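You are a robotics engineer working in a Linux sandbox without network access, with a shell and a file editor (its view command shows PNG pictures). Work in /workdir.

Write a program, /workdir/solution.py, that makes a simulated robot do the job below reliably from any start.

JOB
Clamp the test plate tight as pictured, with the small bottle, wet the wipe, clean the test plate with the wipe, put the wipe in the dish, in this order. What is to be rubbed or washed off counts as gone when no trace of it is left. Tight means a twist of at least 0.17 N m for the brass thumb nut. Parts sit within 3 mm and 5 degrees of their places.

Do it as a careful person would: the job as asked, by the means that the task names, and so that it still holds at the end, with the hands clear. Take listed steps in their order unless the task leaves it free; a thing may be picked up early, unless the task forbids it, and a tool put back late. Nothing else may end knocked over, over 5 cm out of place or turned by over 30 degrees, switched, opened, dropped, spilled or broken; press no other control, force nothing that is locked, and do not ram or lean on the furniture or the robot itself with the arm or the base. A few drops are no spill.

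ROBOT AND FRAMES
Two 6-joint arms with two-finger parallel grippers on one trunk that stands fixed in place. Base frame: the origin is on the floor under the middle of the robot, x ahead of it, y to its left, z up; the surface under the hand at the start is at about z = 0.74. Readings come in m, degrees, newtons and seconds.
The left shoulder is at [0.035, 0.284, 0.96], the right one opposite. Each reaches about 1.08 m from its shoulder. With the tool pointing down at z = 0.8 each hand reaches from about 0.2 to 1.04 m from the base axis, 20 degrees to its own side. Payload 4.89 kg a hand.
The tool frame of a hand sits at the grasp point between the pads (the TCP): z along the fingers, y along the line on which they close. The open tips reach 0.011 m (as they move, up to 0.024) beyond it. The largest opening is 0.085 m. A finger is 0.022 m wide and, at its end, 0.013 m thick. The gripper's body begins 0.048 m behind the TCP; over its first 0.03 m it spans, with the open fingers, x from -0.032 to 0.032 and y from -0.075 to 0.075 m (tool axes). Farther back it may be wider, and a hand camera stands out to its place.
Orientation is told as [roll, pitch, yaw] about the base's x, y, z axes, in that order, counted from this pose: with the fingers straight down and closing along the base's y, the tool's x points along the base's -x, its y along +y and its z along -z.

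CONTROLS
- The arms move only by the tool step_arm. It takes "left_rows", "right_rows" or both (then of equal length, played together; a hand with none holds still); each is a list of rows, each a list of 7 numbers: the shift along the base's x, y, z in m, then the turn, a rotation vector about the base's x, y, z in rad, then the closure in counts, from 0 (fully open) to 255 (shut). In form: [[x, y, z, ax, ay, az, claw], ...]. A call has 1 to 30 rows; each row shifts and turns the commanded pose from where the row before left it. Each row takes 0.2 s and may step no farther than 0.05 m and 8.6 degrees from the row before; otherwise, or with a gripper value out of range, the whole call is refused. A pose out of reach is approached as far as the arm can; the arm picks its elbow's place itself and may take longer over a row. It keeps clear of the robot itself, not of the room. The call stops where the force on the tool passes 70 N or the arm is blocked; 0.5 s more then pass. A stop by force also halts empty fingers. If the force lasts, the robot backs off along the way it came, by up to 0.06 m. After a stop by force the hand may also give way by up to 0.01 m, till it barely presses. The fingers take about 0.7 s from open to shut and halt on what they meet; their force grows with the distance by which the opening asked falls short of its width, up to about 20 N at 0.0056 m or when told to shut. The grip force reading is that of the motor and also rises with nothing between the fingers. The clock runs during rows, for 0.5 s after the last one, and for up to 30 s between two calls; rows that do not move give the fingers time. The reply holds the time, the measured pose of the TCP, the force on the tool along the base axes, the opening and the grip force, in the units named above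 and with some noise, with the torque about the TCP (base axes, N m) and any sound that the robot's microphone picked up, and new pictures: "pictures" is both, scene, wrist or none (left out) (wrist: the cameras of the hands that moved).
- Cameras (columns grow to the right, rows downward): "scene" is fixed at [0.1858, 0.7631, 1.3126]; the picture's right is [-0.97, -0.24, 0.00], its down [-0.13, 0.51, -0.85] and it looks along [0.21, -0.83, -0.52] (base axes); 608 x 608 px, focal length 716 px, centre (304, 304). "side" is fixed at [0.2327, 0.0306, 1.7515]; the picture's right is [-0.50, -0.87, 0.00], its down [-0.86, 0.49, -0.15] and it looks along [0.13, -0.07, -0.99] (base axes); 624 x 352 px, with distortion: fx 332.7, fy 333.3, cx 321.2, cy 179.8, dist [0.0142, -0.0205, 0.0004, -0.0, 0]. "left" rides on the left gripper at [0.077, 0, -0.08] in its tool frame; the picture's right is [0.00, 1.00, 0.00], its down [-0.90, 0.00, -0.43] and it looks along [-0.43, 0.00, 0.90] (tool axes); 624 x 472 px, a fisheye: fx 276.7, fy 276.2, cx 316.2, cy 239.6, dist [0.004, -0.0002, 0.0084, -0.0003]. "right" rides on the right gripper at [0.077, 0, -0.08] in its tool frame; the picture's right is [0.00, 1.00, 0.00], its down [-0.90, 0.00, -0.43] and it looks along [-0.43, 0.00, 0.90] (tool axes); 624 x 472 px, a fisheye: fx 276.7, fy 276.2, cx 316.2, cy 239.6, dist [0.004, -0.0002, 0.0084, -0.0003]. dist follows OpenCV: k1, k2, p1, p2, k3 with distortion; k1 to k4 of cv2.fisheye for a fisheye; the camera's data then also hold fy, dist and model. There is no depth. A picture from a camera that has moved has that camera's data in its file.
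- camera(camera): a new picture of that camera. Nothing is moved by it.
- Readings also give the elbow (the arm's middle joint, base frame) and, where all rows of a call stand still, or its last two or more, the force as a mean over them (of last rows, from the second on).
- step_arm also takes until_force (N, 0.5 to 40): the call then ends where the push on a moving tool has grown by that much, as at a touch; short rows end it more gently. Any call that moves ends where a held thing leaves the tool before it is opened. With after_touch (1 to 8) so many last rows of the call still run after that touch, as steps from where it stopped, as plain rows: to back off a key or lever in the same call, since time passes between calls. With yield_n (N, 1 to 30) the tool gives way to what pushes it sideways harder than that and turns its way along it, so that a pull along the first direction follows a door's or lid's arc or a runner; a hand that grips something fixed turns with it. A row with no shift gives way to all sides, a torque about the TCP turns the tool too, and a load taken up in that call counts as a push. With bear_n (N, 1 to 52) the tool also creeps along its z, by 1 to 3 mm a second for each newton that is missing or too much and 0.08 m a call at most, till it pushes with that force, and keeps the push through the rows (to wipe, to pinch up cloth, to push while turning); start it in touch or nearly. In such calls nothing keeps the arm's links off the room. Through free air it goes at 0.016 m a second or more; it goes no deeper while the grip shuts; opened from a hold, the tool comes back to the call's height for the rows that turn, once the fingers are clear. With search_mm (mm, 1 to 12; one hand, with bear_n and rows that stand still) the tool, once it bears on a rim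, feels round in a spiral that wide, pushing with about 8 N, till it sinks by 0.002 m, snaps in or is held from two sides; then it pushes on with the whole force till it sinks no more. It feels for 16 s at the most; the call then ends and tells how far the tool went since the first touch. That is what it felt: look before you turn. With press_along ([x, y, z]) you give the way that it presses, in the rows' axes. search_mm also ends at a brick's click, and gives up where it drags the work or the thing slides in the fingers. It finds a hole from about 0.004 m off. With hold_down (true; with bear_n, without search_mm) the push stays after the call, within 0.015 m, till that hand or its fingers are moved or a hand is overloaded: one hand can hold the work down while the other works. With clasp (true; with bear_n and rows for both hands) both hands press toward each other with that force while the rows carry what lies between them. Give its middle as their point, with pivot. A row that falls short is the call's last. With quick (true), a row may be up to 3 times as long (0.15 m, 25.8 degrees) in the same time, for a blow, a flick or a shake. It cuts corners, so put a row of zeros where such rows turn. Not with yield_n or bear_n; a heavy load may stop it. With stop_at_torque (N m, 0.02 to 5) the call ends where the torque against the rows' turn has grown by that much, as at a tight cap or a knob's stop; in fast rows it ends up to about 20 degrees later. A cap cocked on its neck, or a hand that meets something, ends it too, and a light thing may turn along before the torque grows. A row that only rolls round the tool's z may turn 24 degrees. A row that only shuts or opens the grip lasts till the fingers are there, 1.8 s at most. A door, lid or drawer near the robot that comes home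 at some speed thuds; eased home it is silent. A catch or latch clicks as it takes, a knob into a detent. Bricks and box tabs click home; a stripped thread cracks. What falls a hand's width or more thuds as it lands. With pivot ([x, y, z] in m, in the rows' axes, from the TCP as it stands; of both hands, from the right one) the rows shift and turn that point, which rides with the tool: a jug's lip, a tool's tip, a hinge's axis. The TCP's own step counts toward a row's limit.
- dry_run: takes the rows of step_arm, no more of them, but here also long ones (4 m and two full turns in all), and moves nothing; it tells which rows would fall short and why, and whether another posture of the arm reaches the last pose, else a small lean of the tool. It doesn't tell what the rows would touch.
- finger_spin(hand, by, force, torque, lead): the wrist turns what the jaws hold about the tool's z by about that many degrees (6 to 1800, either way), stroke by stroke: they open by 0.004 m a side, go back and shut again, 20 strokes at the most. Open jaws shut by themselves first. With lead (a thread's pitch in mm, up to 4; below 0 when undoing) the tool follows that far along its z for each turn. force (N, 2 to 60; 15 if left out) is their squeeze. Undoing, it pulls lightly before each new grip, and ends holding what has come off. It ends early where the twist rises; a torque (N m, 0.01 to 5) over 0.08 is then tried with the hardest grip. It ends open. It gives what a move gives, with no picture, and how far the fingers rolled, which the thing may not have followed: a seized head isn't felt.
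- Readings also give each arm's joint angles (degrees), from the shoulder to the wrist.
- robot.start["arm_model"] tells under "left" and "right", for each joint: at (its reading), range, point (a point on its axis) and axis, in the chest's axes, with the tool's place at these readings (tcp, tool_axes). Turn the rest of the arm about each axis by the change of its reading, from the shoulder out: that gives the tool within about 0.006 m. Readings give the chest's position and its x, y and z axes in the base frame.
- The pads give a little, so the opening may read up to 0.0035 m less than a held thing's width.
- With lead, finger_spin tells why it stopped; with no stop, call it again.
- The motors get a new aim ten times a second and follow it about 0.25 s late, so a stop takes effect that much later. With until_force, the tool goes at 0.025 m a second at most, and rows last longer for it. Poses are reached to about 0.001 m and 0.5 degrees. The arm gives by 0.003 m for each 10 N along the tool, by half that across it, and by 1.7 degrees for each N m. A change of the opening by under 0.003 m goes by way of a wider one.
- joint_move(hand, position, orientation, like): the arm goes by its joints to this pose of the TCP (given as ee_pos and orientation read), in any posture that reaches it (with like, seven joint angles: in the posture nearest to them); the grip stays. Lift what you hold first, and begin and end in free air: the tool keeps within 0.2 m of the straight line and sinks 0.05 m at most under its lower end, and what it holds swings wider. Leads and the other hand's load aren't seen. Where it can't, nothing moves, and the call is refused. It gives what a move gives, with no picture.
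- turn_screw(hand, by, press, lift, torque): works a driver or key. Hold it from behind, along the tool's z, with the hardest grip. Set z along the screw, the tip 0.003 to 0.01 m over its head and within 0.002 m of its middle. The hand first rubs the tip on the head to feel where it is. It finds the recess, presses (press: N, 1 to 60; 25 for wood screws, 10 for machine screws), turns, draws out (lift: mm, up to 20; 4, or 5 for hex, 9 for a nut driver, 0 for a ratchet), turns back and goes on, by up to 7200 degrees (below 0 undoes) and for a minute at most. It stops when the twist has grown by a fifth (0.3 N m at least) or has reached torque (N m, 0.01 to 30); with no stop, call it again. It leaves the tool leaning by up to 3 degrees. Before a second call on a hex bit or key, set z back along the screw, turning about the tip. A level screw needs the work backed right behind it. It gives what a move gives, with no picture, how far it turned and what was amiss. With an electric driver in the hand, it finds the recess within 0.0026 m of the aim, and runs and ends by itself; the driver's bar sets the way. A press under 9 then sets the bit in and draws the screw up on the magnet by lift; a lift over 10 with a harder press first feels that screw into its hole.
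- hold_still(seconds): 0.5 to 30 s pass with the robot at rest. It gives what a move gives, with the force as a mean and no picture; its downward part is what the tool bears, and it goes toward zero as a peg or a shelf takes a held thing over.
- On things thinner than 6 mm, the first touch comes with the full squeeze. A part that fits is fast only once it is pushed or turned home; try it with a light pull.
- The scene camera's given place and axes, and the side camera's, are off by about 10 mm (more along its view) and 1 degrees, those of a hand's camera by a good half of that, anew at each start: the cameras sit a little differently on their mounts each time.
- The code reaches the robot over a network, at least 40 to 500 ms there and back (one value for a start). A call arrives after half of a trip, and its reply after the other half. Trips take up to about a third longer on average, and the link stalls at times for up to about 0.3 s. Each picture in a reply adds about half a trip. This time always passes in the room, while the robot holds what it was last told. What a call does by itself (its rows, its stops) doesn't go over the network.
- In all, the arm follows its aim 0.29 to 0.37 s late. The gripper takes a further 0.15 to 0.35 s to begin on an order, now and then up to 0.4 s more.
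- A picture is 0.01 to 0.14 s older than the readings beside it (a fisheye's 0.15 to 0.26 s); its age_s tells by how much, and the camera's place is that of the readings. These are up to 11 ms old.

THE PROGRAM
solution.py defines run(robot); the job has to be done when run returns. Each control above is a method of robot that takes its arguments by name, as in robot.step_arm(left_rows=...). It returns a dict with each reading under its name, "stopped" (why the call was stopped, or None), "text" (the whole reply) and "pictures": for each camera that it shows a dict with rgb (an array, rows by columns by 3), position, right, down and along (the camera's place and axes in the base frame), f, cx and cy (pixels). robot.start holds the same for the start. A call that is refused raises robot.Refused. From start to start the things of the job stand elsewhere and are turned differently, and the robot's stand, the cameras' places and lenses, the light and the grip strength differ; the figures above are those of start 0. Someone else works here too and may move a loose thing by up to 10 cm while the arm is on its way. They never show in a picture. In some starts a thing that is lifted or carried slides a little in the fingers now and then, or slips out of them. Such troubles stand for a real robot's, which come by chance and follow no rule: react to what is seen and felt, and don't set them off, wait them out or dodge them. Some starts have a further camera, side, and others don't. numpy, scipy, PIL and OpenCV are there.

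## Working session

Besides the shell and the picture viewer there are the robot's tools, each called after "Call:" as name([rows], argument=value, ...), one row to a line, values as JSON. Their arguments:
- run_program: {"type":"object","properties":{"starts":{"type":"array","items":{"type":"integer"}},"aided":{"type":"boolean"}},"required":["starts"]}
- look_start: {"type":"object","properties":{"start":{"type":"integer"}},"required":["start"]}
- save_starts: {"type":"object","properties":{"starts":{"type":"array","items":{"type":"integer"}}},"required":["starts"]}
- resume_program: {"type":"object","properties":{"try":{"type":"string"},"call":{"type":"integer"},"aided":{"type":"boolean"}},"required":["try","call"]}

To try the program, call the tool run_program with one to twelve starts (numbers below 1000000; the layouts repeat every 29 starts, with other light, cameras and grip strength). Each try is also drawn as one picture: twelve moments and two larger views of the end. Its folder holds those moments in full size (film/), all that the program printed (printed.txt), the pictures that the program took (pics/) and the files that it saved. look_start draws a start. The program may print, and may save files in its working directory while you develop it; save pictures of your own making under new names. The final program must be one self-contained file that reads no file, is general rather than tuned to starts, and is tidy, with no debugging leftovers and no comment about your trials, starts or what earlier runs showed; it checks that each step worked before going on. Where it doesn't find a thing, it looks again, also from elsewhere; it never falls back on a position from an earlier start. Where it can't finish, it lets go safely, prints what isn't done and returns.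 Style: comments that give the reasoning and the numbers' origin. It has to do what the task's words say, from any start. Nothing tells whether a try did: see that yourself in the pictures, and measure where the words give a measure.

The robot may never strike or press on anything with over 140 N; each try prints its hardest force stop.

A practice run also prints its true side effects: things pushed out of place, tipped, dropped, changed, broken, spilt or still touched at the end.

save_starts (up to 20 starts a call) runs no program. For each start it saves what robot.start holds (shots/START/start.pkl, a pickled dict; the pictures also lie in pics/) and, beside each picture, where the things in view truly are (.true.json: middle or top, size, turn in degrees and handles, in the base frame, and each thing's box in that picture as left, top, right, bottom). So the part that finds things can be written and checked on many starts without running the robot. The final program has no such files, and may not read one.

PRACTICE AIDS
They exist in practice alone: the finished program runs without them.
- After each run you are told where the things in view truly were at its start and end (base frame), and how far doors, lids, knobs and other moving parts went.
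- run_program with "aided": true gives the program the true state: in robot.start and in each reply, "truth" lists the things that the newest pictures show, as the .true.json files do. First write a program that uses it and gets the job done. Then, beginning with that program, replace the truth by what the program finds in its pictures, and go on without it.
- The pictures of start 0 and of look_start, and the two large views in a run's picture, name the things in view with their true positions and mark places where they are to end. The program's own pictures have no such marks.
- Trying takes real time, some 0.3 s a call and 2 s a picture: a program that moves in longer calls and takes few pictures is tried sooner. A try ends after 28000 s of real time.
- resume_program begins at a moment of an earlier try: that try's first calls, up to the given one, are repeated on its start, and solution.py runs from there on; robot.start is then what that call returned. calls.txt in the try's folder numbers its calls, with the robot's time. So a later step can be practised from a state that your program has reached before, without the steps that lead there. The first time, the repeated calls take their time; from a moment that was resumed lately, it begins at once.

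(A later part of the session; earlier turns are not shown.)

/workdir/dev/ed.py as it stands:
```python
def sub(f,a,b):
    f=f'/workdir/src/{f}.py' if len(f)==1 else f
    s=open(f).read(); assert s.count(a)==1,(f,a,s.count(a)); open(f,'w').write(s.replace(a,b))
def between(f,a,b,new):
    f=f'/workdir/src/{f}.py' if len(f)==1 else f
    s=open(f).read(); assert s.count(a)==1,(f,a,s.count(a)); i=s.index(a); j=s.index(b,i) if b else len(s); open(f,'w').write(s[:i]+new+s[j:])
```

```bash
cd /workdir && sed -n 141,400p src/e.py && cat src/f.py
```

```text
    def whole_way(self, hand, legs, left_out):
        way, joints = [hand.pose], hand.joints
        for leg in legs:
            more, joints = self.route(hand, way[-1], leg[0], joints, gripper_balls(0.04), HIGH, left_out)
            if more is None:
                return None
            leg = [pose + more[-1] - leg[0] for pose in leg]
            way, joints = way + more + leg[1:], hand.arm.follow(leg, joints, self.tall_blocks(*left_out))
            if joints is None:
                return None
        return way[1:]

    def room_at(self, leg, balls, blocks):
        """The clearance along a leg and on the way straight down to it."""
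        return gap(swept([raised(leg[0], 0.18), *leg], balls), blocks)

    # ----- looking

    def look(self, *poses, **options):
        """A picture from the working hand, after it has gone through these poses."""
        self.hand.move(*poses or [self.hand.pose], look=True, **options)
        return self.last_view()

    def last_view(self):
        view = self.hand.view()
        view.balance(self.base.frame)
        return view

    def look_down(self, F, height, hands=None):
        """A picture of a spot from the given height over it, with the hand turned as little as may be."""
        options, blocks = [], self.blocks()
        for hand, yaw, more in itertools.product(hands or self.hands, range(-180, 180, 30), (0, 0.05, 0.1, 0.15)):
            # The camera sits 0.077 m behind the TCP and the fingers hide what lies ahead of it.
            pose = pose_of(frame(*F[:3, 3], yaw) @ frame(0.03, 0, height + more))
            if self.room_at([pose], gripper_balls(0.085), blocks) > 0.015:
                options.append((abs(wrap(yaw - hand.pose[3])) / 720 + 4 * more, hand, [[pose]], None))
        legs, _ = self.choose(options)
        if legs is None:
            raise Trouble("no place to look from")
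        self.travel(legs[0][0], claw=0, look=True)
        return self.last_view()

    def find_base(self):
        """Find the base in pictures from high up, before the table's colour is known."""
        views = []
        for x, y in ((0.42, 0.22), (0.58, 0.2), (0.4, 0.32)):
            for hand in self.hands:
                hand.move(at_height(hand.pose, 1.1), np.array([x, y * hand.sign, 1.1, 0, 0]), claw=0, look=True)
                views.append(hand.view())
                views[-1].table_colour = np.percentile(views[-1].rgb.mean(2)[views[-1].free_pixels() > 0], 85)
            for score, F in likely_places(self.base, views, (frame(z=TABLE), (0.15, 0.95), (-0.45, 0.45)), [], 0.008):
                # The floor beside the table is dark too, but it has no such edges.
                fits = [fit(self.base.edges, F, [view], [0.03, 0.03, 0.02, 0, 0, 0.1], 0.02) for view in views]
                F, quality = max(fits, key=lambda result: result[1])
                if score > 0.3 and quality > 0.6:
                    # The studs are on the side away from the robot.
                    self.base.frame = frame(*F[:2, 3], TABLE, wrap(yaw_of(F), 180))
                    for view in views:
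                        view.balance(self.base.frame)
                    return views
        raise Trouble("the base is not to be seen")

    def survey(self, hand):
        """Pictures of the whole work place; the first ones of a hand also calibrate its camera."""
        self.use(hand)
        views, s = [], hand.sign
        for x, y, z, yaw in ((0.05, 0.22, 0.26, 0), (0.16, 0.15, 0.29, 0), (0.03, -0.04, 0.24, -80),
                             (0.05, 0, 0.24, 0), (0.03, 0.04, 0.24, 80)):
            blur = self.whim * self.dice.uniform(-0.05, 0.05, 2)
            pose = pose_of(self.on_base(x + blur[0], y * s + blur[1], z, yaw * s))
            if self.choose([(0, hand, [[pose]], None)])[0]:
                self.travel(pose, claw=0, look=True)
                views.append(self.last_view())
        if hand.base is None:
            self.calibrate(views, 0.025)
        return views

    def calibrate(self, views, reach):
        """Fit the camera's mount, given to about 6 mm and 0.6 degrees, together with the base's place."""
        # The camera's given place is off against the tool's reading by a constant 1 mm or so.
        # Turning the hand tells that from its lever; the ridge term holds both where it hasn't turned.
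        A = np.concatenate([np.c_[view.hand_frame[:2, :2], np.eye(2)] for view in views])
        b = np.concatenate([(view.given - view.hand_frame @ frame(-0.077))[:2, 3] for view in views])
        self.hand.bias = np.linalg.solve(A.T @ A + 0.003 * np.eye(4), A.T @ b)[2:]
        spread = [0.05, 0.05, 0, 0, 0, 0.2] + [0.01] * 3 + [0.02] * 3
        F, before = self.base.frame, self.hand.mount
        for window in (reach, 0.002):
            F, quality = fit(self.base.edges, F, views, spread, window, self.blockers(self.base, BASE_TOP))
        print(f"DBG calibrate {self.hand.side} q={quality:.2f} base {pose_of(F).round(4)} bias {(self.hand.bias * 1e3).round(2)}")
        if quality < 0.7:
            self.hand.mount = before
            raise Trouble("the base's edges don't fit the pictures")
        self.hand.base = self.base.frame = F

    def find(self, thing, views, near=None, least=0.0):
        """Search the views for a thing, on the table and on the base, everywhere or near a frame.

        Its frame becomes None unless a find has more merit than least; a clear one has 0.6 to 0.95.
        """
        results = []
        for level in (0, BASE_TOP):
            limits = np.array([(-0.18, 0.38), (-0.42, 0.5)] if level == 0 else [(-0.2, 0.2), (-0.24, 0.24)])
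            if near is not None:
                middle, reach = local(self.base.frame, near[:3, 3])[:2, None], 0.12 + thing.size[0] / 2
                limits = np.clip(limits, middle - reach, middle + reach)
            if np.diff(limits).min() > 0.03 and (level == 0 or max(results)[0] < 0.6):
                # A plate that is wedged under the base sinks out of sight up to 0.1 m from it.
                beside_base = (lambda x, y: (abs(x) < 0.2) & (abs(y) < 0.235)) if thing is self.plate else None
                merit, F = search(thing, views, (self.on_base(0, 0, level), *limits), self.blockers(thing, level),
                                  doubtful=None if level else beside_base)
                twins = [nut.frame for nut in self.nuts if thing in self.nuts and nut is not thing]
                if F is not None and all(other is None or apart(F, other) > 0.015 for other in twins):
                    # What lies on the base has its middle over it.
                    if level == 0 or np.all(abs(local(self.base.frame, F[:3, 3])) < self.base.size / 2 + 0.01):
                        results.append((merit, level, F))
            results.append((least, -1 - level, None))
        merit, _, thing.frame = max(results, key=lambda result: result[0])
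        print(f"DBG find {thing.name} merit {merit:.2f}", None if thing.frame is None else pose_of(thing.frame).round(4))

    def find_leaning(self, thing, near):
        """Search near a frame for a long part that may have dropped and lean on something; that takes three views."""
        views = [self.look_down(near @ frame(yaw=turn) @ frame(0.06), 0.2) for turn in (0, 120, 240)]
        DBG_views(thing, near, views, self)
        self.find(thing, views, near)
        blockers, results = self.bottle.blocks(), [(0.6, thing.frame)]
        for level in (0, 0.008, PLATE_TOP, 0.026, 0.034):
            area = near @ frame(z=level), (-0.2, 0.2), (-0.2, 0.2)
            for _, F in [(0, area[0]), *likely_places(thing, views, area, blockers, 0.004)[:2]]:
                for some, reach in ((views[:1], 0.008), (views, 0.008), (views, 0.003)):
                    F, quality = fit(thing.edges, F, some, [0.01, 0.01, 0.005, 0.1, 0.1, 0.1], reach, blockers)
                results.append((quality, F))
        quality, thing.frame = max(results, key=lambda result: result[0])
        print(f"DBG leaning {thing.name} q={quality:.2f}", None if thing.frame is None else (pose_of(thing.frame).round(4), np.degrees(np.arccos(thing.frame[2, 2])).round(1)))

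    def locate(self, *things):
        """Make sure that the places of these things are known, with new surveys if need be."""
        views = []
        for thing in self.things:
            if thing.frame is None and thing.hint is not None:
                near, thing.hint = thing.hint, None
                if thing in (self.plate, self.head_bar, self.tail_bar):
                    self.find_leaning(thing, near)
                else:
                    self.find(thing, [self.look_down(near, 0.26)], near)
        for hand in sorted(self.hands, key=lambda hand: hand is not self.hand):
            if any(thing.frame is None for thing in things):
                views += self.survey(hand)
                for thing in self.things:
                    if thing.frame is None:
                        self.find(thing, views)
        for thing in things:
            if thing.frame is None:
                raise Trouble(f"the {thing.name} is not to be seen")

    def check(self, thing, view, leeway=0.008, least=0.55):
        """Measure a thing again in a close picture; it is a trouble if it isn't where it was."""
        before = thing.frame
        F, quality = thing.settle(before, [view], self.blockers(thing, before[2, 3] - TABLE))
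        print(f"DBG check {thing.name} q={quality:.2f} moved {(local(before, F[:3, 3]) * 1e3).round(1)} {wrap(yaw_of(F) - yaw_of(before)):.2f}")
        # A thing that has gone fits by 0.2 at most.  But the plate's print offers many false edges,
        # and of the dish's shiny rim half may not show.
        if quality > {self.plate: 0.75, self.dish: 0.3}.get(thing, 0.5):
            thing.frame = F
        else:
            self.find(thing, [view], before, least)
        if thing.frame is None:
            thing.lose(before)
        if thing.frame is None or apart(thing.frame, before) > leeway:
            raise Trouble(f"the {thing.name} is not where it was")
        if thing is not self.bottle:
            # Keep calling the same end x, so that a planned grip stays the same.
            turn = wrap(yaw_of(thing.frame) - yaw_of(before))
            thing.frame = thing.frame @ frame(yaw=(wrap(turn, thing.period) if thing.period else 0) - turn)
            if abs(wrap(yaw_of(thing.frame) - yaw_of(before))) > 6:
                raise Trouble(f"the {thing.name} has been turned")

    def look_at(self, thing, height, hands=None):
        """Measure a thing from above, where it is best seen; gives the picture."""
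        self.locate(thing)
        view = self.look_down(thing.frame, height, hands)
        self.check(thing, view, 0.05)
        return view

    def get_acquainted(self):
        """Find the base, calibrate both cameras and find all loose things."""
        views = self.find_base()
        self.hand = self.hands[1]
        for hand in self.hands:
            own = self.survey(hand)
            if self.bottle.frame is None:
                self.find(self.bottle, own + [view for view in views if view.hand is hand])
            if self.bottle.frame is not None:
                # Views from close by pin down the camera's shift, which far ones mix up with its turn.
                for y, yaw in ((0.03, 70), (0.03, -70), (0, 0)):
                    pose = pose_of(self.on_base(0, y, 0.1, yaw * hand.sign))
                    if self.room_at([pose], gripper_balls(0.085), self.blocks()) > 0.04:
                        if self.choose([(0, hand, [[pose]], None)])[0]:
                            self.travel(pose, look=True)
                            own.append(self.last_view())
                self.calibrate(own, 0.002)
            views += own
        for thing in self.things:
            thing.frame = None
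        for thing in self.things:
            self.find(thing, views)


# ---------------------------------------------------------------- picking up and fitting parts

def grip_pose(thing, grip):
    """The hand's pose for a grip.  It doesn't roll with a thing that leans, but its fingertips are in their place."""
    pose, tips = pose_of(thing.frame @ grip), [0, 0, -0.02]
    pose[:3] += place(thing.frame @ grip, tips) - place(frame(*pose), tips)
    return pose


def leaning(grip, pitch):
    """A grip from above, turned about the closing line with the fingertips' lower corner at the same height."""
    turn = np.radians(pitch)
    return frame(z=0.011 * abs(np.sin(turn)) - tip_depth(0) * (1 - np.cos(turn))) @ grip @ frame(pitch=pitch)


def cramped(room):
    """The cost of little clearance: 1 where things touch, 0 from 10 mm on."""
    return 1 - ramp(room, 0, 0.01)


class Handling(Room):
    """Picking things up, measuring them in the hand and setting them down."""

    def __init__(self, robot):
        super().__init__(robot)
        self.strength = 0.0  # the hardest grip, as read on the parts

    def plan(self, thing, grips, endings):
        """Choose a hand, a grip and an ending for a thing; the bottle is moved if it is in the way.

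        A grip is a cost, the hand's frame in the thing's frame and the width there; endings(grip)
        gives a cost, a leg and a note for each way to finish.  Gives the grip, the opening, the
        leg and the note.
        """
        self.locate(thing, self.bottle)
        for left_out in ([thing], [thing, self.bottle], [thing]):
            around, tall, options, rooms = self.blocks(*left_out), self.tall_blocks(*left_out)[1:], [], {}
            bottle = [] if self.bottle in left_out else self.bottle.blocks()
            for (cost, grip, width), slack in itertools.product(grips, (0.012, 0.006)):
                opening = min(width + slack, 0.085)
                pick, balls = grip_pose(thing, grip), gripper_balls(opening)
                room = self.room_at([pick], balls, around)
                # Fingers may brush a low thing, but the bottle tips and its lid swings at a touch.
                fits = room > -0.002 and self.room_at([pick], balls, bottle) > 0.004 + 0.01 * self.whim
                for more, leg, note in endings(grip) if fits else []:
                    key = np.round(leg, 3).tobytes()
                    if key not in rooms:
                        rooms[key] = self.room_at(leg, balls, tall)
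                    if rooms[key] > 0.003:
                        total = cost + more + 2 * cramped(room) + cramped(rooms[key] / 2) + 0.4 * (slack < 0.01)
                        options += [(total + hand.arm.strain(pick) + hand.arm.strain(leg[0]), hand,
                                     [[raised(pick, 0.12), pick], leg], (grip, opening, leg, note))
                                    for hand in self.hands]
            legs, choice = self.choose(options, left_out)
            if legs and self.bottle in left_out:
                self.shift_bottle(np.concatenate([swept(leg, gripper_balls(choice[1])) for leg in legs]))
            elif legs:
                print(f"DBG plan {thing.name} {self.hand.side} pick {legs[0][1].round(3)} put {legs[1][0].round(3)} open {choice[1]:.3f}")
                return choice
            elif self.bottle in left_out:
                break
        raise Trouble(f"no way to take the {thing.name}")

    def approach(self, thing, grip, opening):
        """Come down to 35 mm over a grip, and look twice on the way: someone may have moved the thing."""
        self.travel(raised(grip_pose(thing, grip), 0.12), claw=claw_for(opening), look=True)
        self.check(thing, self.last_view())
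        self.check(thing, self.look(raised(grip_pose(thing, grip), 0.035)))

    def pick(self, thing, grip, opening):
        hand = self.hand
        self.approach(thing, grip, opening)
        hand.move(raised(grip_pose(thing, grip), 0.026))
        if hand.lower(0.026, force=4, pace=0.003):
            raise Trouble(f"the fingers met something beside the {thing.name}")
        hand.close([255])
        self.strength = max(self.strength, hand.grip)
        thing.frame = frame(*grip_pose(thing, grip)) @ inv(grip)  # the pads have squared it up
        hand.take(thing)
        hand.lift(0.022, pace=0.01, look=True)
        self.measure_hold()

    def measure_hold(self):
        """Fit the held thing in the last picture.  Between flat pads it can slide and swing, but hardly turn."""
        hand, view = self.hand, self.last_view()
        thing, F = hand.load, hand.frame @ hand.hold
        # One picture can't tell how far off a small round thing is, so its height is taken as known.
        spread = [0.01, 0.002, 0.004, 0.01, 0.1, 0.02] if thing.period else [0.003, 0.003]
        for reach in (0.003, 0.008, 0.016):
            fitted, quality = fit(thing.edges, F, [view], spread, reach)
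            if quality > 0.5:
                hand.hold = inv(hand.frame) @ fitted
                print(f"DBG hold {thing.name} q={quality:.2f} reach {reach} {(hand.hold[:3, 3] * 1e3).round(1)} {pose_of(hand.hold)[3:].round(2)} roll {np.degrees(hand.hold[2, 1]):.2f} op {hand.opening} f {hand.grip}")
                return
        print(f"DBG hold {thing.name} q={quality:.2f} FAILED")
        raise Trouble(f"the {thing.name} is not in the fingers as it should be")

    def pose_for(self, F, anchor=(0, 0, 0)):
        """The hand's pose that brings what it holds to the frame F, exactly so at the anchor point."""
        pose = pose_of(F @ inv(self.hand.hold))
        pose[:3] += place(F, anchor) - place(frame(*pose) @ self.hand.hold, anchor)
        return pose

    def line_up(self, pose):
        """Go to a pose and see that it is met within 0.6 mm and 0.15 degrees, which is 0.3 mm at a bar's end."""
        hand = self.hand
        for _ in range(8):
            hand.move(pose + [0, 0, 0.006, 2, 0], pose)
            miss = hand.frame[:2, 3] - pose[:2]
            print(f"DBG line up {(miss * 1e3).round(1)} {wrap(yaw_of(hand.frame) - pose[3]):.2f}")
            if np.hypot(*miss) > 0.0006:
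                # That is more than chance: most of it will be the same at the next landing.
                hand.aim[:2, 3] += 0.6 * (hand.frame - hand.aim)[:2, 3]
            elif not hand.load.period or abs(wrap(yaw_of(hand.frame) - pose[3])) < 0.15:
                break

    def thread(self, target, anchor, entry, depth, enough):
        """Lower the held part over its studs, whose tops are entry m above the target frame.

        It is on once it has sunk enough (m) below their tops; it goes depth (m) below them at most.
        The holes have about 0.5 mm of play, so a miss is followed by tries in a widening spiral.
        """
        hand, thing = self.hand, self.hand.load
        self.travel(self.pose_for(target @ frame(z=entry + 0.006), anchor), pace=0.025, look=True)
        for attempt in range(16):
            self.measure_hold()
            radius, angle = 0.00025 * np.sqrt(attempt) * bool(thing.period), 2.4 * attempt
            aside = frame(radius * np.cos(angle), radius * np.sin(angle), entry + 0.004)
            self.line_up(self.pose_for(target @ aside, anchor))
            touched = hand.lower(0.004 + depth)
            sunk = target[2, 3] + entry - place(hand.frame @ hand.hold, anchor)[2]
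            if 0.002 < sunk < enough:
                # It has entered and only rubs on the studs.
                print(f"DBG push on from {sunk * 1e3:.1f}")
                hand.lower(depth - sunk, force=6)
                sunk = target[2, 3] + entry - place(hand.frame @ hand.hold, anchor)[2]
            print(f"DBG thread {thing.name} try {attempt} touched {touched} sunk {sunk * 1e3:.1f} at {(local(target, place(hand.frame @ hand.hold, anchor)) * 1e3).round(2)} yaw {wrap(yaw_of(hand.frame @ hand.hold) - yaw_of(target)):.2f} F {hand.reply[hand.side + '_ft_force']}")
            if sunk > enough:
                return
            if not thing.period:
                # An early touch tells what a picture can't: the nut has slid down in the fingers.
                hand.hold[2, 3] += sunk
            hand.lift(0.006 + max(sunk, 0), look=True)
        raise Trouble(f"the {thing.name} doesn't go on")

    def let_go(self, F, opening=None):
        """Open the fingers and draw them back; F is where the thing should now be."""
        hand, thing = self.hand, self.hand.load
        thing.frame = F
        hand.open(opening)
        hand.move(hand.backed(0.08 if thing is self.bottle else 0.04), pace=0.012)

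    def set_down(self, F):
        """Set the held thing down by touch, as it may have slid in the fingers."""
        self.travel(raised(self.pose_for(F), 0.015))
        self.hand.lower(0.04, force=2, pace=0.002)
        self.let_go(F)

    def recover(self):
        """After a trouble: put back what is held, and get the hand up and clear."""
        hand, thing = self.hand, self.hand.load
        hand.forget_aim()
        if thing:
            self.set_down(thing.frame)
            thing.lose(thing.frame)
        elif hand.pose[2] < TABLE + 0.15:
            if hand.release is not None:
                hand.open()
            if hand.arm.follow([hand.pose, hand.backed(0.08)], hand.joints, []) is not None:
                with contextlib.suppress(Trouble):
                    hand.move(hand.backed(0.08), pace=0.02)
        hand.release = None

    def press(self, F, force):
        """Press on a spot with the shut fingertips; gives the height at which it holds, counted from F."""
        poses = [pose_of(F @ frame(z=tip_depth(0), yaw=yaw)) for yaw in range(0, 360, 90)]
        rooms = [self.room_at([pose], gripper_balls(0.02), self.tall_blocks()[1:]) for pose in poses]
        legs, _ = self.choose([(abs(wrap(pose[3] - hand.pose[3])) / 720 + cramped(room / 2), hand, [[pose]], None)
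                               for pose, room in zip(poses, rooms) for hand in self.hands if room > 0.003])
        if legs is None:
            raise Trouble("no room to press")
        hand = self.hand
        self.travel(raised(legs[0][0], 0.02), claw=255)
        hand.lower(0.03, force=2)
        hand.lower(0.02, force=force)
        hand.lift(0.001)
        height = hand.frame[2, 3] - tip_depth(0) - F[2, 3]
        print(f"DBG press height {height * 1e3:.1f} F {hand.reply[hand.side + '_ft_force']}")
        hand.lift(0.04)
        return height
```

```bash
cd /workdir && cat src/g.py
```

```text
# ---------------------------------------------------------------- the bottle

NOZZLE = 0.153
# Round the body from the side, the fingers 30 degrees below level.  The hand can then turn the
# bottle over by pitching alone, and the camera under it passes 33 mm over the table.
SIDE_GRIP = frame(z=0.085, pitch=-60) @ frame(z=0.005)


class Pouring(Handling):
    """Moving the bottle, and wetting the wipe with it.  It is always set down turned as it was."""

    def __init__(self, robot):
        super().__init__(robot)
        self.shifted, self.dry, self.squirts = np.zeros(3), None, 0

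    def bottle_spots(self, keep_clear, farthest=1.0):
        """Costs and frames of free spots on the table, those nearest to the bottle's own place first."""
        home = self.bottle.frame.copy()
        home[:3, 3] -= self.shifted
        around, spots = self.blocks(self.bottle), []
        for radius in (0, 0.015, 0.03, 0.06, 0.09, 0.12, 0.16, 0.2, 0.3):
            for turn in np.arange(0, 2 * np.pi, 0.02 / radius if radius else 7):
                F = frame(radius * np.cos(turn), radius * np.sin(turn)) @ home
                x, y, _ = local(self.base.frame, F[:3, 3])
                room = gap(carried(F, self.bottle.balls), around)
                # Its foot stays on the table, whose edges run 0.11 m before the base's middle and 0.29 m to its right.
                if radius <= farthest and (radius == 0 or x > -0.08 and y > -0.26 and room > 0.006):
                    if room > -0.003 and gap(keep_clear, self.bottle.blocks(F)) > 0.012:
                        spots.append((3 * radius + 0.5 * (radius > 0.035) + 0.3 * cramped(room / 2), F))
        return sorted(spots, key=lambda spot: spot[0])[:25]

    def pours(self):
        """Costs and legs that turn the bottle over by 140 degrees, its nozzle staying over the wipe."""
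        balls = np.r_[gripper_balls(0.05), carried(inv(SIDE_GRIP), self.bottle.balls[:-1])]
        around, out = self.blocks(self.bottle) + self.tall_blocks()[:1], []
        for yaw in range(-180, 180, 15):
            # The jet leaves aslant and lands 24 mm farther on.  The first pose stands back to see the wipe.
            over, leg = frame(*self.wipe.frame[:2, 3], TABLE, yaw) @ frame(-0.024), []
            for tilt, lowest in ((0, 0.225), (30, 0.19), (60, 0.15), (90, 0.1), (115, 0.06), (140, 0.038)):
                pose = pose_of(over @ frame(0 if tilt else -0.02, 0, lowest, 0, tilt) @ frame(z=-NOZZLE) @ SIDE_GRIP)
                more = [z for z in (0, 0.01, 0.02, 0.04) if gap(swept([raised(pose, z)], balls), around) > 0.015]
                leg += [raised(pose, z) for z in more[:1]]
            if len(leg) == 6 and gap(swept(leg, balls), around) > 0.008:
                out.append((30 * more[0], leg))
        return out

    def squeeze(self, force):
        """Tighten the grip on the bottle to this force.  The pads meet it at 110 counts; the motor heeds steps of 2."""
        hand = self.hand
        while hand.grip < force and hand.claw < 134:
            hand.play([np.zeros(6)] * 3, [hand.claw + 2] * 3)
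            print("DBG squeeze", hand.claw, hand.grip, self.strength)

    def grasp_bottle(self, half):
        """Close on the bottle with 9 N or more, lest it swing; if asked, with just half the strength.

        The grip rises in tenths of the strength up to six tenths, then in fifths.  Five tenths
        thus leave one small step for the squirt.  At times they are skipped; then it starts anew.
        """
        hand, force = self.hand, max(9, 0.45 * self.strength)
        hand.close([90, 110])
        self.squeeze(force)
        skipped = hand.claw
        for less in (1, 2, 3, 1, 2, 3):
            if not half or hand.grip < max(0.55 * self.strength, 13):
                break
            hand.set_claw(110)
            hand.play(np.zeros((3, 6)), [skipped - less] * 3)
            print("DBG squeeze", hand.claw, hand.grip, self.strength)
            self.squeeze(force)

    def take_bottle(self, spots, pours=((0, None),)):
        """Choose a hand, a side, a way to pour and a spot, and pick up the bottle; gives the last two."""
        bottle, options = self.bottle, []
        around, fingers = self.blocks(bottle), gripper_balls(0.085)
        for side in range(-180, 180, 15):
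            grip = frame(yaw=side) @ SIDE_GRIP

            def reach_in(cost, F):
                leg = [pose_of(F @ grip @ frame(z=back)) for back in (0.08, 0)]
                room = self.room_at(leg, fingers, around + bottle.blocks(F))
                return [(cost + cramped(room), leg, F)] if room > 0.001 else []

            # The open lid must not hang down into the wipe: it takes up to 20 mm more if it points ahead.
            # Pointing back, it comes close to the hand.
            lid, lid_back = np.clip(np.cos(np.radians([side, side + 180])), 0, 1)
            for cost, take, _ in reach_in(0.3 * lid_back, bottle.frame):
                puts = sorted((put for spot in spots for put in reach_in(*spot)), key=lambda put: put[0])[:4]
                for (more, put, F), (most, pour), hand in itertools.product(puts, pours, self.hands):
                    pour = pour and [raised(pose, 0.02 * lid) for pose in pour]
                    legs = [take] + ([pour + pour[-2::-1]] if pour else []) + [put[::-1]]
                    strain = sum(hand.arm.strain(leg[0]) for leg in legs) / 2
                    total = cost + more + most + strain + (0.6 * lid if pour else 0)
                    options.append((total, hand, legs, (pour, F)))
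        legs, choice = self.choose(options, [bottle])
        if legs is None:
            raise Trouble("no way to take the bottle")
        print(f"DBG plan bottle {self.hand.side}", *[leg[0].round(3) for leg in legs])
        hand, (before, grip) = self.hand, legs[0]
        self.travel(before, claw=0, look=True)
        self.see_cap()
        hand.move(grip, pace=0.015)
        self.grasp_bottle(half=choice[0] is not None)
        print(f"DBG grasp {hand.claw} {hand.opening} {hand.grip}")
        if abs(hand.opening - 0.049) > 0.004 or hand.grip < 6:
            bottle.lose(bottle.frame)
            raise Trouble("the bottle is not between the fingers")
        hand.take(bottle)
        hand.lift(0.02, pace=0.008)
        return choice

    def see_cap(self):
        """From the side, the cap shows if the bottle stands upright where it should."""
        view = self.last_view()
        s, h = np.meshgrid(np.arange(-0.027, 0.028, 0.002), np.arange(0.135, 0.144, 0.002))
        facing = frame(*self.bottle.frame[:3, 3], self.hand.pose[3])
        navy = navy_tone(view.colours(place(facing, np.stack([0 * s, s, h], -1)))[0])
        # The lid may show on one side of it.
        inside, beside = navy[abs(s) < 0.011].mean(), min(navy[s > 0.021].mean(), navy[s < -0.021].mean())
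        print(f"DBG cap {inside:.2f} {beside:.2f}")
        if inside < 0.6 or beside > 0.55:
            self.bottle.lose(self.bottle.frame)
            raise Trouble("the bottle is not where it should be")

    def put_bottle(self, F):
        """Set the bottle down, and keep count of how far this program has moved it in all."""
        self.shifted += F[:3, 3] - self.bottle.frame[:3, 3]
        self.bottle.frame = F
        self.set_down(F)
        self.look_at(self.bottle, 0.26)
        self.shifted += self.bottle.frame[:3, 3] - F[:3, 3]

    def shift_bottle(self, needed):
        """Move the bottle out of the balls that a hand needs, and at once out of the way of the nuts."""
        self.look_at(self.bottle, 0.26)
        spin = carried(self.base.frame, np.array([(STUD_X, y, 0.13, 0.1) for y in (-STUD_Y, STUD_Y)]))
        spots = self.bottle_spots(np.r_[needed, spin]) + [(cost + 0.7, F) for cost, F in self.bottle_spots(needed)]
        self.put_bottle(self.take_bottle(spots)[1])

    def return_bottle(self):
        if np.linalg.norm(self.shifted) > 0.035:
            self.look_at(self.bottle, 0.26)
            self.put_bottle(self.take_bottle(self.bottle_spots(np.zeros((1, 4)), 0.035))[1])

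    def wipe_colours(self, view):
        """The colours of those spots on the flat wipe that a picture shows."""
        u, v = np.mgrid[-0.03:0.031:0.004, -0.03:0.031:0.004]
        hand, spots = self.hand, place(self.wipe.frame, np.stack([u, v, 0 * u + 0.004], -1))
        rgb, seen = view.colours(spots)
        if hand.load:
            body = frame(*(hand.frame @ hand.hold)[:3, 3], hand.pose[3]) @ frame(z=0.06), (0.025, 0.023, 0.06), 0
            seen &= ~hidden(spots.reshape(-1, 3), view.camera[:3, 3], [body]).reshape(seen.shape)
        if seen.mean() < 0.2:
            raise Trouble("the wipe is out of sight")
        return rgb[seen]

    def squirt(self):
        """Turn the bottle over above the wipe and squeeze it one step harder.

        It gives 1.25 ml for each newton more, so 2.5 to 5 ml, and the wipe holds 5.
        """
        self.look_at(self.bottle, 0.26)
        self.look_at(self.wipe, 0.22)
        over_wipe = carried(self.wipe.frame, np.array([(0, 0, 0.1, 0.065)]))
        spots = self.bottle_spots(over_wipe, 0.035) + self.bottle_spots(over_wipe)
        pour, spot = self.take_bottle(spots, self.pours())
        hand = self.hand
        self.travel(pour[0], look=True, pace=0.025)
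        # From here the wipe is often overexposed, which takes away a third of its tone.
        print("DBG cover", grey_tone(self.wipe_colours(self.last_view())).mean(), len(self.wipe_colours(self.last_view())))
        if np.mean(grey_tone(self.wipe_colours(self.last_view())) > 0.3) < 0.85:
            raise Trouble("the wipe is not under the bottle")
        hand.move(*pour[1:], pace=0.025)
        self.squeeze(max(hand.grip + 0.03 * self.strength, 0.55 * self.strength))
        self.squirts += 1
        hand.move(*pour[-2::-1], pace=0.025)
        self.put_bottle(spot)

    def wipe_shade(self, hands=None):
        """How bright the darker part of the wipe is, compared with the table."""
        shades = self.wipe_colours(self.look_at(self.wipe, 0.22, hands)).mean(1)
        print("DBG shades from above", self.hand.side, np.percentile(shades, [10, 25, 50, 75, 90]).round(2))
        return np.percentile(shades, 25)

    def wet_wipe(self):
        """Wet the wipe, and see with the same camera that it has turned darker; soaked, it is so by 30 %."""
        self.dry = self.dry or (self.wipe_shade(), self.hand)
        while not self.squirts or self.wipe_shade([self.dry[1]]) > 0.95 * self.dry[0]:
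            if self.squirts == 3:
                raise Trouble("the wipe stays dry")
            self.squirt()
```

```bash
cd /workdir && cat src/h.py
```

```text
# ---------------------------------------------------------------- the job

NUT_SEAT = PLATE_TOP + 0.013
# Where the wipe is laid on the plate: midway between the bars, at the end that has no smear.
WIPE_REST = (-0.005, 0.098)


class Job(Pouring):

    def __init__(self, robot):
        super().__init__(robot)
        self.lookouts, self.spots, self.patch, self.rubs = [], None, None, 0

    # ----- the plate and the bars

    def wedge(self):
        """How far the plate reaches under the base, and a frame on that part whose x points the way out."""
        u, v = np.mgrid[-0.1:0.101:0.002, -0.075:0.076:0.002]
        sheet, ways = place(self.plate.frame, np.stack([u, v, 0 * u], -1).reshape(-1, 3)), []
        for yaw, length, width in ((0, 0.1, 0.135), (90, 0.135, 0.1), (180, 0.1, 0.135), (270, 0.135, 0.1)):
            x, y, z = local(self.on_base(0, 0, 0, yaw), sheet).T
            under = (abs(y) < width + 0.001) & (x < length + 0.001) & (z < BASE_TOP / 2)
            if not under.any():
                return 0, None
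            ways.append((length + 0.001 - x[under].min(), self.on_base(0, 0, 0, yaw) @ frame(length, y[under].mean())))
        return min(ways, key=lambda way: way[0])

    def free_plate(self):
        """A plate that is wedged under the base can't be lifted, and its lip slips out of a pull.

        Under fingertips that press on it and draw outward it creeps, about 1 mm in each call.
        """
        plate, deepest = self.plate, np.inf
        while True:
            depth, out = self.wedge()
            print(f"DBG wedge {depth:.4f}")
            if depth <= 0:
                return
            if depth > deepest:
                raise Trouble("the plate doesn't come out from under the base")
            deepest, options = depth - 0.001, []
            around = self.blocks(plate) + plate.blocks()[1:]
            for x, y, yaw in itertools.product(np.arange(0.025, 0.16, 0.01), np.arange(-0.08, 0.09, 0.01), (0, 180)):
                leg = [pose_of(out @ frame(x + more, y, tip_depth(0), yaw)) for more in (0, 0.04)]
                if np.all(abs(local(plate.frame, [pose[:3] for pose in leg])[:, :2]) < (0.087, 0.062)):
                    if self.room_at(leg, gripper_balls(0), around) > 0.004:
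                        # In line with the wedged part, lest the plate turn, and far out, where it lies highest.
                        options += [(20 * abs(y) - 3 * x + hand.arm.strain(leg[0]), hand, [leg], None)
                                    for hand in self.hands]
            legs, _ = self.choose(options)
            if legs is None:
                raise Trouble("no place to draw the plate out by")
            hand, way = self.hand, [*out[:3, 0], 0, 0, 0]
            self.travel(raised(legs[0][0], 0.012), claw=255)
            hand.lower(0.02, force=4, pace=0.002)
            # The first 9 mm take up the arm's give; the rest keeps the fingertips just sliding.
            for pace in [0.0003] + [0.0001] * min(10, int(depth / 0.001) + 2):
                hand.play([np.multiply(way, pace)] * 30, bear_n=50, hold_down=True)
            print("DBG drag", hand.reply[hand.side + "_ft_force"], hand.pose.round(4))
            hand.lift(0.04, pace=0.01)
            # Partly out of sight, the plate matches poorly.
            self.check(plate, self.look_down(plate.frame, 0.17, [hand]), 0.05, least=0)

    def mount(self, thing, grips, seats, anchor, entry, depth, enough, opening=None):
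        """Put a part on one of its seats (poses on the base), unless it is there; gives that seat's frame."""
        def endings(grip):
            return [(0, [pose_of(self.on_base(*seat) @ grip)], seat) for seat in seats]

        self.locate(thing)
        seat = self.on_base(*seats[0])
        if apart(thing.frame, seat) > 0.002 or abs(wrap(yaw_of(thing.frame) - yaw_of(seat), thing.period)) > 2:
            # Close to a shoulder, only a hand that leans keeps its arm off the robot; that is the last resort.
            leaners = [(3 + abs(pitch) / 30, leaning(grip, pitch), width)
                       for cost, grip, width in grips if cost == 0 for pitch in (-35, -25, -15, 15, 25, 35)]
            grip, release, _, chosen = self.plan(thing, grips + leaners, endings)
            self.pick(thing, grip, release)
            seat = self.on_base(*chosen)
            self.thread(seat, anchor, entry - chosen[2], depth, enough)
            self.let_go(seat, opening)
        return seat

    def confirm(self, thing, seat):
        """See from above that a part lies on its seat."""
        self.check(thing, self.look_down(seat, 0.13), 0.002)
        if abs(wrap(yaw_of(thing.frame) - yaw_of(seat), thing.period)) > 2:
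            raise Trouble(f"the {thing.name} lies askew")

    def mount_plate(self):
        """The plate goes on first, holes over the studs and lip to the back; it is carried by the lip."""
        self.locate(self.plate)
        self.free_plate()
        grips = [(15 * abs(x), frame(x, 0.075, 0.0275, yaw), SHEET) for x in (0, -0.02, 0.02) for yaw in (0, 180)]
        seat = self.mount(self.plate, grips, [(0, 0, BASE_TOP, -90)], (0, STUD_X, 0), STUD_TOP, 0.023, 0.012)
        self.confirm(self.plate, seat)

    def press_home(self, bar, seat, force):
        """Press on a bar's middle, feel that it lies on the plate, and see that it is in its place."""
        if self.press(seat @ frame(z=bar.size[2]), force) > 0.0025:
            bar.lose(seat)
            raise Trouble(f"the {bar.name} doesn't go down")
        self.confirm(bar, seat)

    def mount_head_bar(self):
        """A finger lands on the plate's lip when the bar is 9 mm down the studs; it is pushed the rest."""
        grips = [(15 * abs(x), frame(x, 0, 0.0295, yaw), 0.022) for x in (0, -0.015, 0.015) for yaw in (0, 180)]
        seats = [(STUD_X, 0, PLATE_TOP, yaw) for yaw in (90, -90)]
        seat = self.mount(self.head_bar, grips, seats, (0, 0, 0), STUD_TOP, 0.012, 0.005, 0.029)
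        self.press_home(self.head_bar, seat, 8)

    def mount_tail_bar(self):
        """Held 20 mm off its middle, so that the camera sees the near end; then pressed till it clicks."""
        grips = [(0, frame(-0.02 * np.cos(np.radians(yaw)), 0, 0.028, yaw), 0.018) for yaw in (0, 180)]
        seats = [(PIN_X, 0, PLATE_TOP, yaw) for yaw in (90, -90)]
        seat = self.mount(self.tail_bar, grips, seats, (0, 0, 0), PIN_TOP, 0.013, 0.006, 0.028)
        # The catches take at about 6 N.
        for force in (20, 35):
            self.press_home(self.tail_bar, seat, force)
            if any("snap" in hand.sounds for hand in self.hands):
                break
        else:
            print("Not sure: the red bar is down, but no click was heard.")
        for hand in self.hands:
            hand.sounds = ""

    def keep_tail_bar(self):
        """The red bar pops when it comes off its catches; then it is put on anew."""
        if any("pop" in hand.sounds for hand in self.hands):
            self.look_at(self.tail_bar, 0.2)
            self.mount_tail_bar()

    # ----- the nuts

    def spins(self, stud, height):
        """The ways to stand over a stud, each with the half turn that finger_spin sweeps."""
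        poses = [pose_of(stud @ frame(z=height, yaw=yaw)) for yaw in range(-180, 180, 15)]
        return [(0, [pose, pose + [0, 0, 0, 8, 0], pose - [0, 0, 0, 190, 0]], None) for pose in poses]

    def start_nut(self, nut, y):
        """Set a nut on a stud's tip and keep hold of it; gives the yaw at which spinning begins."""
        # Held by its upper 9 mm, so that the fingertips later pass over the plate's lip.
        grips = [(0, frame(z=0.03, yaw=yaw), 0.025) for yaw in range(-180, 180, 15)]
        spins = self.spins(self.on_base(STUD_X, y, NUT_SEAT), 0.036)
        grip, opening, leg, _ = self.plan(nut, grips, lambda grip: spins)
        self.pick(nut, grip, opening)
        seat = frame(*self.on_base(STUD_X, y, NUT_SEAT)[:3, 3], leg[0][3] + yaw_of(self.hand.hold))
        # The thread may catch at the first touch, so a nut that rests on the tip is not lifted again.
        self.thread(seat, (0, 0, 0), STUD_TOP - NUT_SEAT, 0.003, -0.002)
        nut.frame, self.hand.load = seat @ frame(z=STUD_TOP - NUT_SEAT - 0.001), None
        return leg[0][3]

    def see_nut(self, nut, stud, view):
        """Measure how high a nut stands on this stud; its frame becomes None if it isn't there."""
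        F, quality = fit(nut.edges, stud @ frame(z=0.0035), [view], [0.0003, 0.0003, 0.005], 0.006)
        print(f"DBG nut q={quality:.2f} {(local(stud, F[:3, 3]) * 1e3).round(2)}")
        nut.frame = F if quality > 0.6 else None

    def over_nut(self, nut, stud, yaw):
        """Come over a nut on its stud, measure how high it stands, and go down round it."""
        hand = self.hand
        self.travel(np.r_[stud[:2, 3], stud[2, 3] + 0.055, yaw, 0], claw=claw_for(0.037), look=True)
        self.see_nut(nut, stud, self.last_view())
        if nut.frame is None:
            nut.lose(stud)
            raise Trouble("the nut is not on its stud")
        height = nut.frame[2, 3] - stud[2, 3]
        hand.move(at_height(hand.pose, stud[2, 3] + max(height + 0.028, 0.033)), pace=0.008)
        return height

    def fasten(self, y):
        """Set a nut on a stud and turn it till it is tight."""
        stud = self.on_base(STUD_X, y, NUT_SEAT)
        # One that has slipped out of the fingers may have stayed on the stud.
        for nut in self.nuts:
            if nut.hint is not None and apart(nut.hint, stud) < 0.02:
                self.see_nut(nut, stud, self.look_down(stud, 0.08))
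        self.locate(*self.nuts)
        nut = min((nut for nut in self.nuts if apart(nut.frame, self.on_base(STUD_X, -y)) > 0.003),
                  key=lambda nut: apart(nut.frame, stud) * (1 + 4 * self.whim * self.dice.random()))
        if apart(nut.frame, self.on_base(STUD_X, y)) > 0.003:
            yaw = self.start_nut(nut, y)
        else:
            legs, _ = self.choose([(0, hand, [leg], None) for hand in self.hands
                                   for _, leg, _ in self.spins(self.on_base(STUD_X, y, NUT_SEAT), 0.036)
                                   if self.room_at(leg, gripper_balls(0.037), self.tall_blocks()[1:]) > 0.003])
            if legs is None:
                raise Trouble("no way to turn the nut")
            yaw = legs[0][0][3]
            self.over_nut(nut, self.on_base(STUD_X, y, NUT_SEAT), yaw)
        hand, stud = self.hand, self.on_base(STUD_X, y, NUT_SEAT)
        for turn in (720, 1080, 1080, 720, 720):
            # An M6 thread has a pitch of 1 mm; 0.25 N m leaves a margin over the 0.17 asked for.
            before = nut.frame[2, 3] - stud[2, 3]
            hand.note(self.robot.finger_spin(hand=hand.side, by=turn, lead=1.0, torque=0.25))
            hand.forget_aim()
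            hand.claw, hand.release, tight = claw_for(0.037), None, "torque asked" in (hand.reply["stopped"] or "")
            print("DBG spin", hand.reply["stopped"], hand.reply.get("fingers rolled"), hand.reply.get("strokes"), hand.pose.round(4), hand.grip)
            height = self.over_nut(nut, stud, yaw)
            if tight and height < 0.002:
                hand.lift(0.04)
                return
            if height > 0.002 and height > before - 0.0005:
                break
        raise Trouble("the nut doesn't run down")

    # ----- the wipe

    def post_lookouts(self):
        """Keep top views of the work place from two poses, with bare table where the flat wipe lies."""
        x, y = np.mgrid[-0.11:0.32:0.002, -0.29:0.25:0.002]
        self.spots, self.lookouts = place(self.base.frame, np.stack([x, y, 0 * x + 0.018], -1)), []
        places = [self.wipe.frame[:2, 3], self.on_base(*WIPE_REST)[:2, 3], self.dish.frame[:2, 3]]
        for middle, height in ((np.mean(places, 0), 0.33), (np.mean(places[1:], 0), 0.27)):
            ground, _ = self.look_down(frame(*middle, TABLE), height, [self.hand]).colours(self.spots)
            ground[np.all(abs(local(self.wipe.frame, self.spots)[..., :2]) < 0.052, -1)] = 1
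            self.lookouts.append((self.hand, self.hand.pose, ground))

    def see_wipe(self):
        """Once pinched, the wipe has no edges to fit; it is then found as a change in a lookout's view."""
        wipe = self.wipe
        if wipe in self.things:
            return self.locate(wipe)
        near = (wipe.hint if wipe.frame is None else wipe.frame)[:3, 3]
        for hand, pose, ground in self.lookouts:
            self.use(hand)
            self.travel(pose, claw=0, look=True)
            view = self.last_view()
            rgb, seen = view.colours(self.spots)
            patches = cloth_patches(rgb, ground, seen)
            DBG_save(rgb, ground, seen, patches)
            if patches:
                patch = min(patches, key=lambda p: np.linalg.norm(self.spots[p].mean(0) - near) - 1e-4 * p.sum())
                elsewhere = ~ndimage.binary_dilation(patch, iterations=12)
                ground[elsewhere], self.patch = rgb[elsewhere], self.spots[patch]
                if np.any(abs(local(self.base.frame, self.patch.mean(0))[:2]) > self.base.size[:2] / 2):
                    # Off the base it lies 14 mm under the spots, farther along the camera's rays.
                    rays = self.patch - view.camera[:3, 3]
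                    self.patch = self.patch - 0.014 * rays / rays[:, 2:]
                wipe.frame = frame(*self.patch.mean(0)[:2], TABLE, yaw_of(self.base.frame))
                print("DBG wipe", local(self.base.frame, wipe.frame[:3, 3]).round(4), [int(p.sum() * 0.04) for p in patches])
                return
        raise Trouble("the wipe is not to be seen")

    def wipe_grips(self):
        """Grips on the pinched wipe: across its waist, and as low as what lies under it allows."""
        grips, (slab, *upright) = [], self.blocks(self.plate) + self.plate.blocks()[1:]
        for yaw, x, spare in itertools.product(range(10, 360, 20), (0, -0.018, 0.018), (0.008, 0)):
            u, v, _ = local(self.wipe.frame @ frame(yaw=yaw), self.patch).T
            if (abs(u - x) < 0.014).sum() > 50:
                low, high = np.percentile(v[abs(u - x) < 0.014], (1, 99))
                width, grip = np.clip(high - low + spare, 0.03, 0.073), frame(yaw=yaw) @ frame(x, (low + high) / 2)
                closing = np.concatenate([carried(self.wipe.frame @ grip @ frame(z=tip_depth(o)), gripper_balls(o))
                                          for o in np.linspace(0, width + 0.012, 5)])
                levels = (z for z in (0, PLATE_TOP) if gap(closing + [0, 0, z, 0], [slab]) > -0.002
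                          and gap(closing + [0, 0, z, 0], upright) > 0.003)
                # A fingertip that lands on the cloth slides over it, so the wipe has to fit in.
                cost = 20 * (high - low + abs(x)) + 3 * (high - low > 0.072) - 50 * spare
                grips += [(cost + 100 * z, grip @ frame(z=z + tip_depth(width + 0.012)), width)
                          for z in itertools.islice(levels, 1)]
        return grips

    def take_wipe(self, goal, aligned=False):
        """Gather the wipe from its edges and lift it, with a grip that also fits at the goal frame.

        It doesn't fold up, so only the last 4 mm of the pads hold it.  That bears a straight
        move, but it works loose as the hand turns; so the hand keeps its yaw all the way.  If
        aligned, that had best be the goal's.
        """
        wipe, flat, blocks = self.wipe, self.wipe in self.things, self.blocks(self.wipe, self.bottle)

        def endings(grip):
            pick = pose_of(wipe.frame @ grip)
            put = np.r_[goal[:3, 3] + [0, 0, 0.024], pick[3:]]
            cost = 2 * cramped(self.room_at([raised(put, 0.012)], gripper_balls(0.045), blocks))
            cost += aligned * abs(wrap(pick[3] - yaw_of(goal), 180)) / 45
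            return [(cost, [at_height(pick, HIGH), at_height(put, HIGH), put], None)]

        grips = [(0, frame(z=tip_depth(0.085) + 0.001, yaw=yaw), 0.079) for yaw in range(0, 360, 90)]
        grip, opening, _, _ = self.plan(wipe, grips if flat else self.wipe_grips(), endings)
        hand = self.hand
        if flat:
            self.post_lookouts()
            self.approach(wipe, grip, opening)
            self.things.remove(wipe)
        self.travel(raised(pose_of(wipe.frame @ grip), 0.016), claw=claw_for(opening))
        hand.lower(0.025, force=2)
        print("DBG tips", round((hand.frame[2, 3] - tip_depth(hand.opening) - TABLE) * 1e3, 1), round((hand.frame[2, 3] - (wipe.frame @ grip)[2, 3]) * 1e3, 1))
        if hand.frame[2, 3] > (wipe.frame @ grip)[2, 3] + 0.007:
            raise Trouble("the fingers met something beside the wipe")
        hand.gather(0.022 if flat else 0.019)
        print("DBG gathered", hand.opening, hand.grip)
        wipe.frame = frame(*place(hand.frame, [0, 0, -tip_depth(0)]), yaw_of(hand.frame))
        hand.take(wipe)
        hand.lift(0.02, pace=0.008)
        print("DBG pinch", hand.opening, hand.grip)
        # The gathered cloth pushes back with 2 to 6 N; empty fingers read under 0.6.
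        if hand.grip < 0.8:
            hand.open()
            raise Trouble("the fingers have missed the wipe")

    def drop_wipe(self, goal, onto=None):
        """Lower the fingertips to the ground at the goal frame and let the wipe go; onto is checked first."""
        hand = self.hand
        self.travel(np.r_[goal[:3, 3] + [0, 0, 0.055], hand.pose[3:]], pace=0.02, look=bool(onto))
        if onto:
            self.check(onto, self.last_view())
        hand.lower(0.04, force=2)
        hand.lift(0.0015)
        self.wipe.frame = goal
        hand.open(0.05)
        # An arched wipe stays sprung between the fingers till they are wider than it is, and
        # for that there is room only above the bars and the dish's rim.
        hand.lift(0.017, pace=0.008)
        hand.open(0.085)
        hand.lift(0.03, pace=0.01)

    def between_bars(self):
        x, y, _ = local(self.base.frame, self.wipe.frame[:3, 3])
        return self.wipe not in self.things and abs(x - WIPE_REST[0]) < 0.024 and abs(y) < 0.12

    def smear(self):
        """How much darker than the plate round it the darkest part of the smear is, as a logarithm.

        In the blue channel the print all but vanishes.  The light is fitted to a rim round the smear.
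        """
        view = self.look_down(self.on_base(0, -0.01, PLATE_TOP), 0.14)
        u, v = np.mgrid[-0.038:0.066:0.001, -0.034:0.035:0.001]
        spots = place(self.on_base(0, 0, PLATE_TOP, -90), np.stack([u, v, 0 * u], -1))
        rgb, seen = view.colours(spots)
        # The wipe and its shadow are left out.
        seen &= spatial.KDTree(self.patch[:, :2]).query(spots[..., :2])[0] > 0.015
        shade = np.log(ndimage.gaussian_filter(rgb[..., 2], 2) + 0.01)
        terms, rim = np.stack([u ** 0, u, v, u * u, u * v, v * v], -1), (abs(u - 0.01) > 0.043) | (abs(v) > 0.029)
        if seen[~rim].mean() < 0.8:
            return np.inf
        dark = np.zeros_like(shade)
        for _ in range(3):
            plain = rim & seen & (dark < 0.08)
            dark = terms @ np.linalg.lstsq(terms[plain], shade[plain], rcond=None)[0] - shade
        print("DBG smear", np.percentile(dark[seen & ~rim], [50, 90, 99]).round(3), seen.mean())
        return np.percentile(dark[seen & ~rim], 99)

    def slide_wipe(self, ground, start, strokes, force):
        """Press the shut fingertips on the wipe and take it along.

        The start and the strokes, each a list of spots, are given as x and y in the ground frame.
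        """
        spots = [start, *itertools.chain(*strokes)]
        ways = [[pose_of(ground @ frame(*spot, tip_depth(0), yaw)) for spot in spots] for yaw in (90, -90)]
        legs, _ = self.choose([(hand.arm.strain(leg[0]), hand, [leg], None) for leg in ways for hand in self.hands
                               if self.room_at(leg, gripper_balls(0), self.tall_blocks()[1:]) > 0.003])
        if legs is None:
            raise Trouble("no way to slide the wipe")
        hand = self.hand
        self.travel(raised(legs[0][0], 0.03), claw=255)
        hand.lower(0.035, force=2, pace=0.002)
        for stroke in strokes:
            way = [np.r_[place(ground, [*spot, 0])[:2], hand.pose[2:]] for spot in stroke]
            hand.play([np.zeros(6)] * 2 + hand.steps(way, 0.014, 5), bear_n=force)
        hand.lift(0.04, pace=0.01)
        self.wipe.frame = ground @ frame(*spots[-1])

    def nudge_wipe(self, hollow):
        """Slide a wipe that leans on a bar or a wall to the middle of the hollow, if enough of it lies there."""
        offset, room = local(hollow, self.wipe.frame[:3, 3])[:2], np.array([0.028, 0.024])
        start = np.clip(offset, -room, room)
        if self.wipe in self.things or np.hypot(*(offset - start)) > 0.025:
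            return False
        self.slide_wipe(hollow, start, [[np.clip(start - offset, -room, room)]], 3)
        return True

    def rub(self):
        """Push the wipe to and fro over the plate; held between the fingers, it wouldn't touch it."""
        # The smear is 0.045 m wide and the fingertips cover 0.026 m, hence three lanes.
        lanes = [[(x, 0.06), (x, -0.066), (x, 0.06)] for x in (0.011, -0.002, -0.015)]
        start = local(self.base.frame, self.wipe.frame[:3, 3])[:2]
        self.slide_wipe(self.on_base(0, 0, PLATE_TOP), start, [*lanes[:2], lanes[2] + [WIPE_REST]], 8)

    def lay_wipe(self):
        """Lay the wipe on the plate with its waist along the bars, which leaves room to take it again."""
        goal = self.on_base(*WIPE_REST, PLATE_TOP)
        y = np.clip(local(self.base.frame, self.wipe.frame[:3, 3])[1], -0.09, WIPE_REST[1])
        if not self.nudge_wipe(self.on_base(WIPE_REST[0], y, PLATE_TOP)):
            self.take_wipe(goal, aligned=True)
            self.drop_wipe(goal)
        self.see_wipe()
        if not self.between_bars():
            raise Trouble("the wipe is not on the plate")

    def clean_plate(self):
        """Rub till no smear is seen, and once more for what is too faint to see."""
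        self.see_wipe()
        clean = 0
        while clean < 2:
            if self.rubs == 6:
                print("Not sure: a trace of the smear may be left.")
                return
            if not self.between_bars():
                self.lay_wipe()
            self.rub()
            self.rubs += 1
            self.see_wipe()
            # The smear reads about 0.35, the clean plate 0.03 to 0.07.
            clean = clean + 1 if self.smear() < 0.1 else 0

    def in_dish(self):
        self.look_at(self.dish, 0.2)
        self.see_wipe()
        return np.all(abs(local(self.dish.frame, self.wipe.frame[:3, 3])[:2]) < (0.022, 0.018))

    def stow_wipe(self):
        """Lay the wipe in the middle of the dish."""
        if not self.in_dish():
            if not self.nudge_wipe(self.dish.frame):
                self.take_wipe(self.dish.frame)
                self.drop_wipe(self.dish.frame, onto=self.dish)
            if not self.in_dish():
                raise Trouble("the wipe is not in the dish")

    # ----- seeing it through

    def persist(self, step, attempts=10):
        """Do a step; after a trouble clear up, look anew and try another way.  Tells whether it got done."""
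        for attempt in range(attempts):
            self.whim = min(0.25 * attempt, 1.25)
            try:
                if attempt:
                    self.recover()
                step()
                return True
            except (Trouble, self.robot.Refused) as trouble:
                print("Trouble:", trouble)
        return False


def run(robot):
    job = Job(robot)
    steps = {"find the things": job.get_acquainted,
             "put the plate on the studs": job.mount_plate,
             "put the silver bar on": job.mount_head_bar,
             "tighten the left nut": lambda: job.fasten(STUD_Y),
             "tighten the right nut": lambda: job.fasten(-STUD_Y),
             "click the red bar on": job.mount_tail_bar,
             "wet the wipe": job.wet_wipe,
             "clean the plate": job.clean_plate,
             "put the wipe in the dish": job.stow_wipe,
             "see that the red bar still holds": job.keep_tail_bar}
    left = list(itertools.dropwhile(lambda name: job.persist(steps[name]), steps))
    job.persist(job.recover)
    if not job.persist(job.return_bottle):
        left.append("put the bottle back")
    job.persist(job.park)
    print("Not done: " + "; ".join(left) if left else "Done.")
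```

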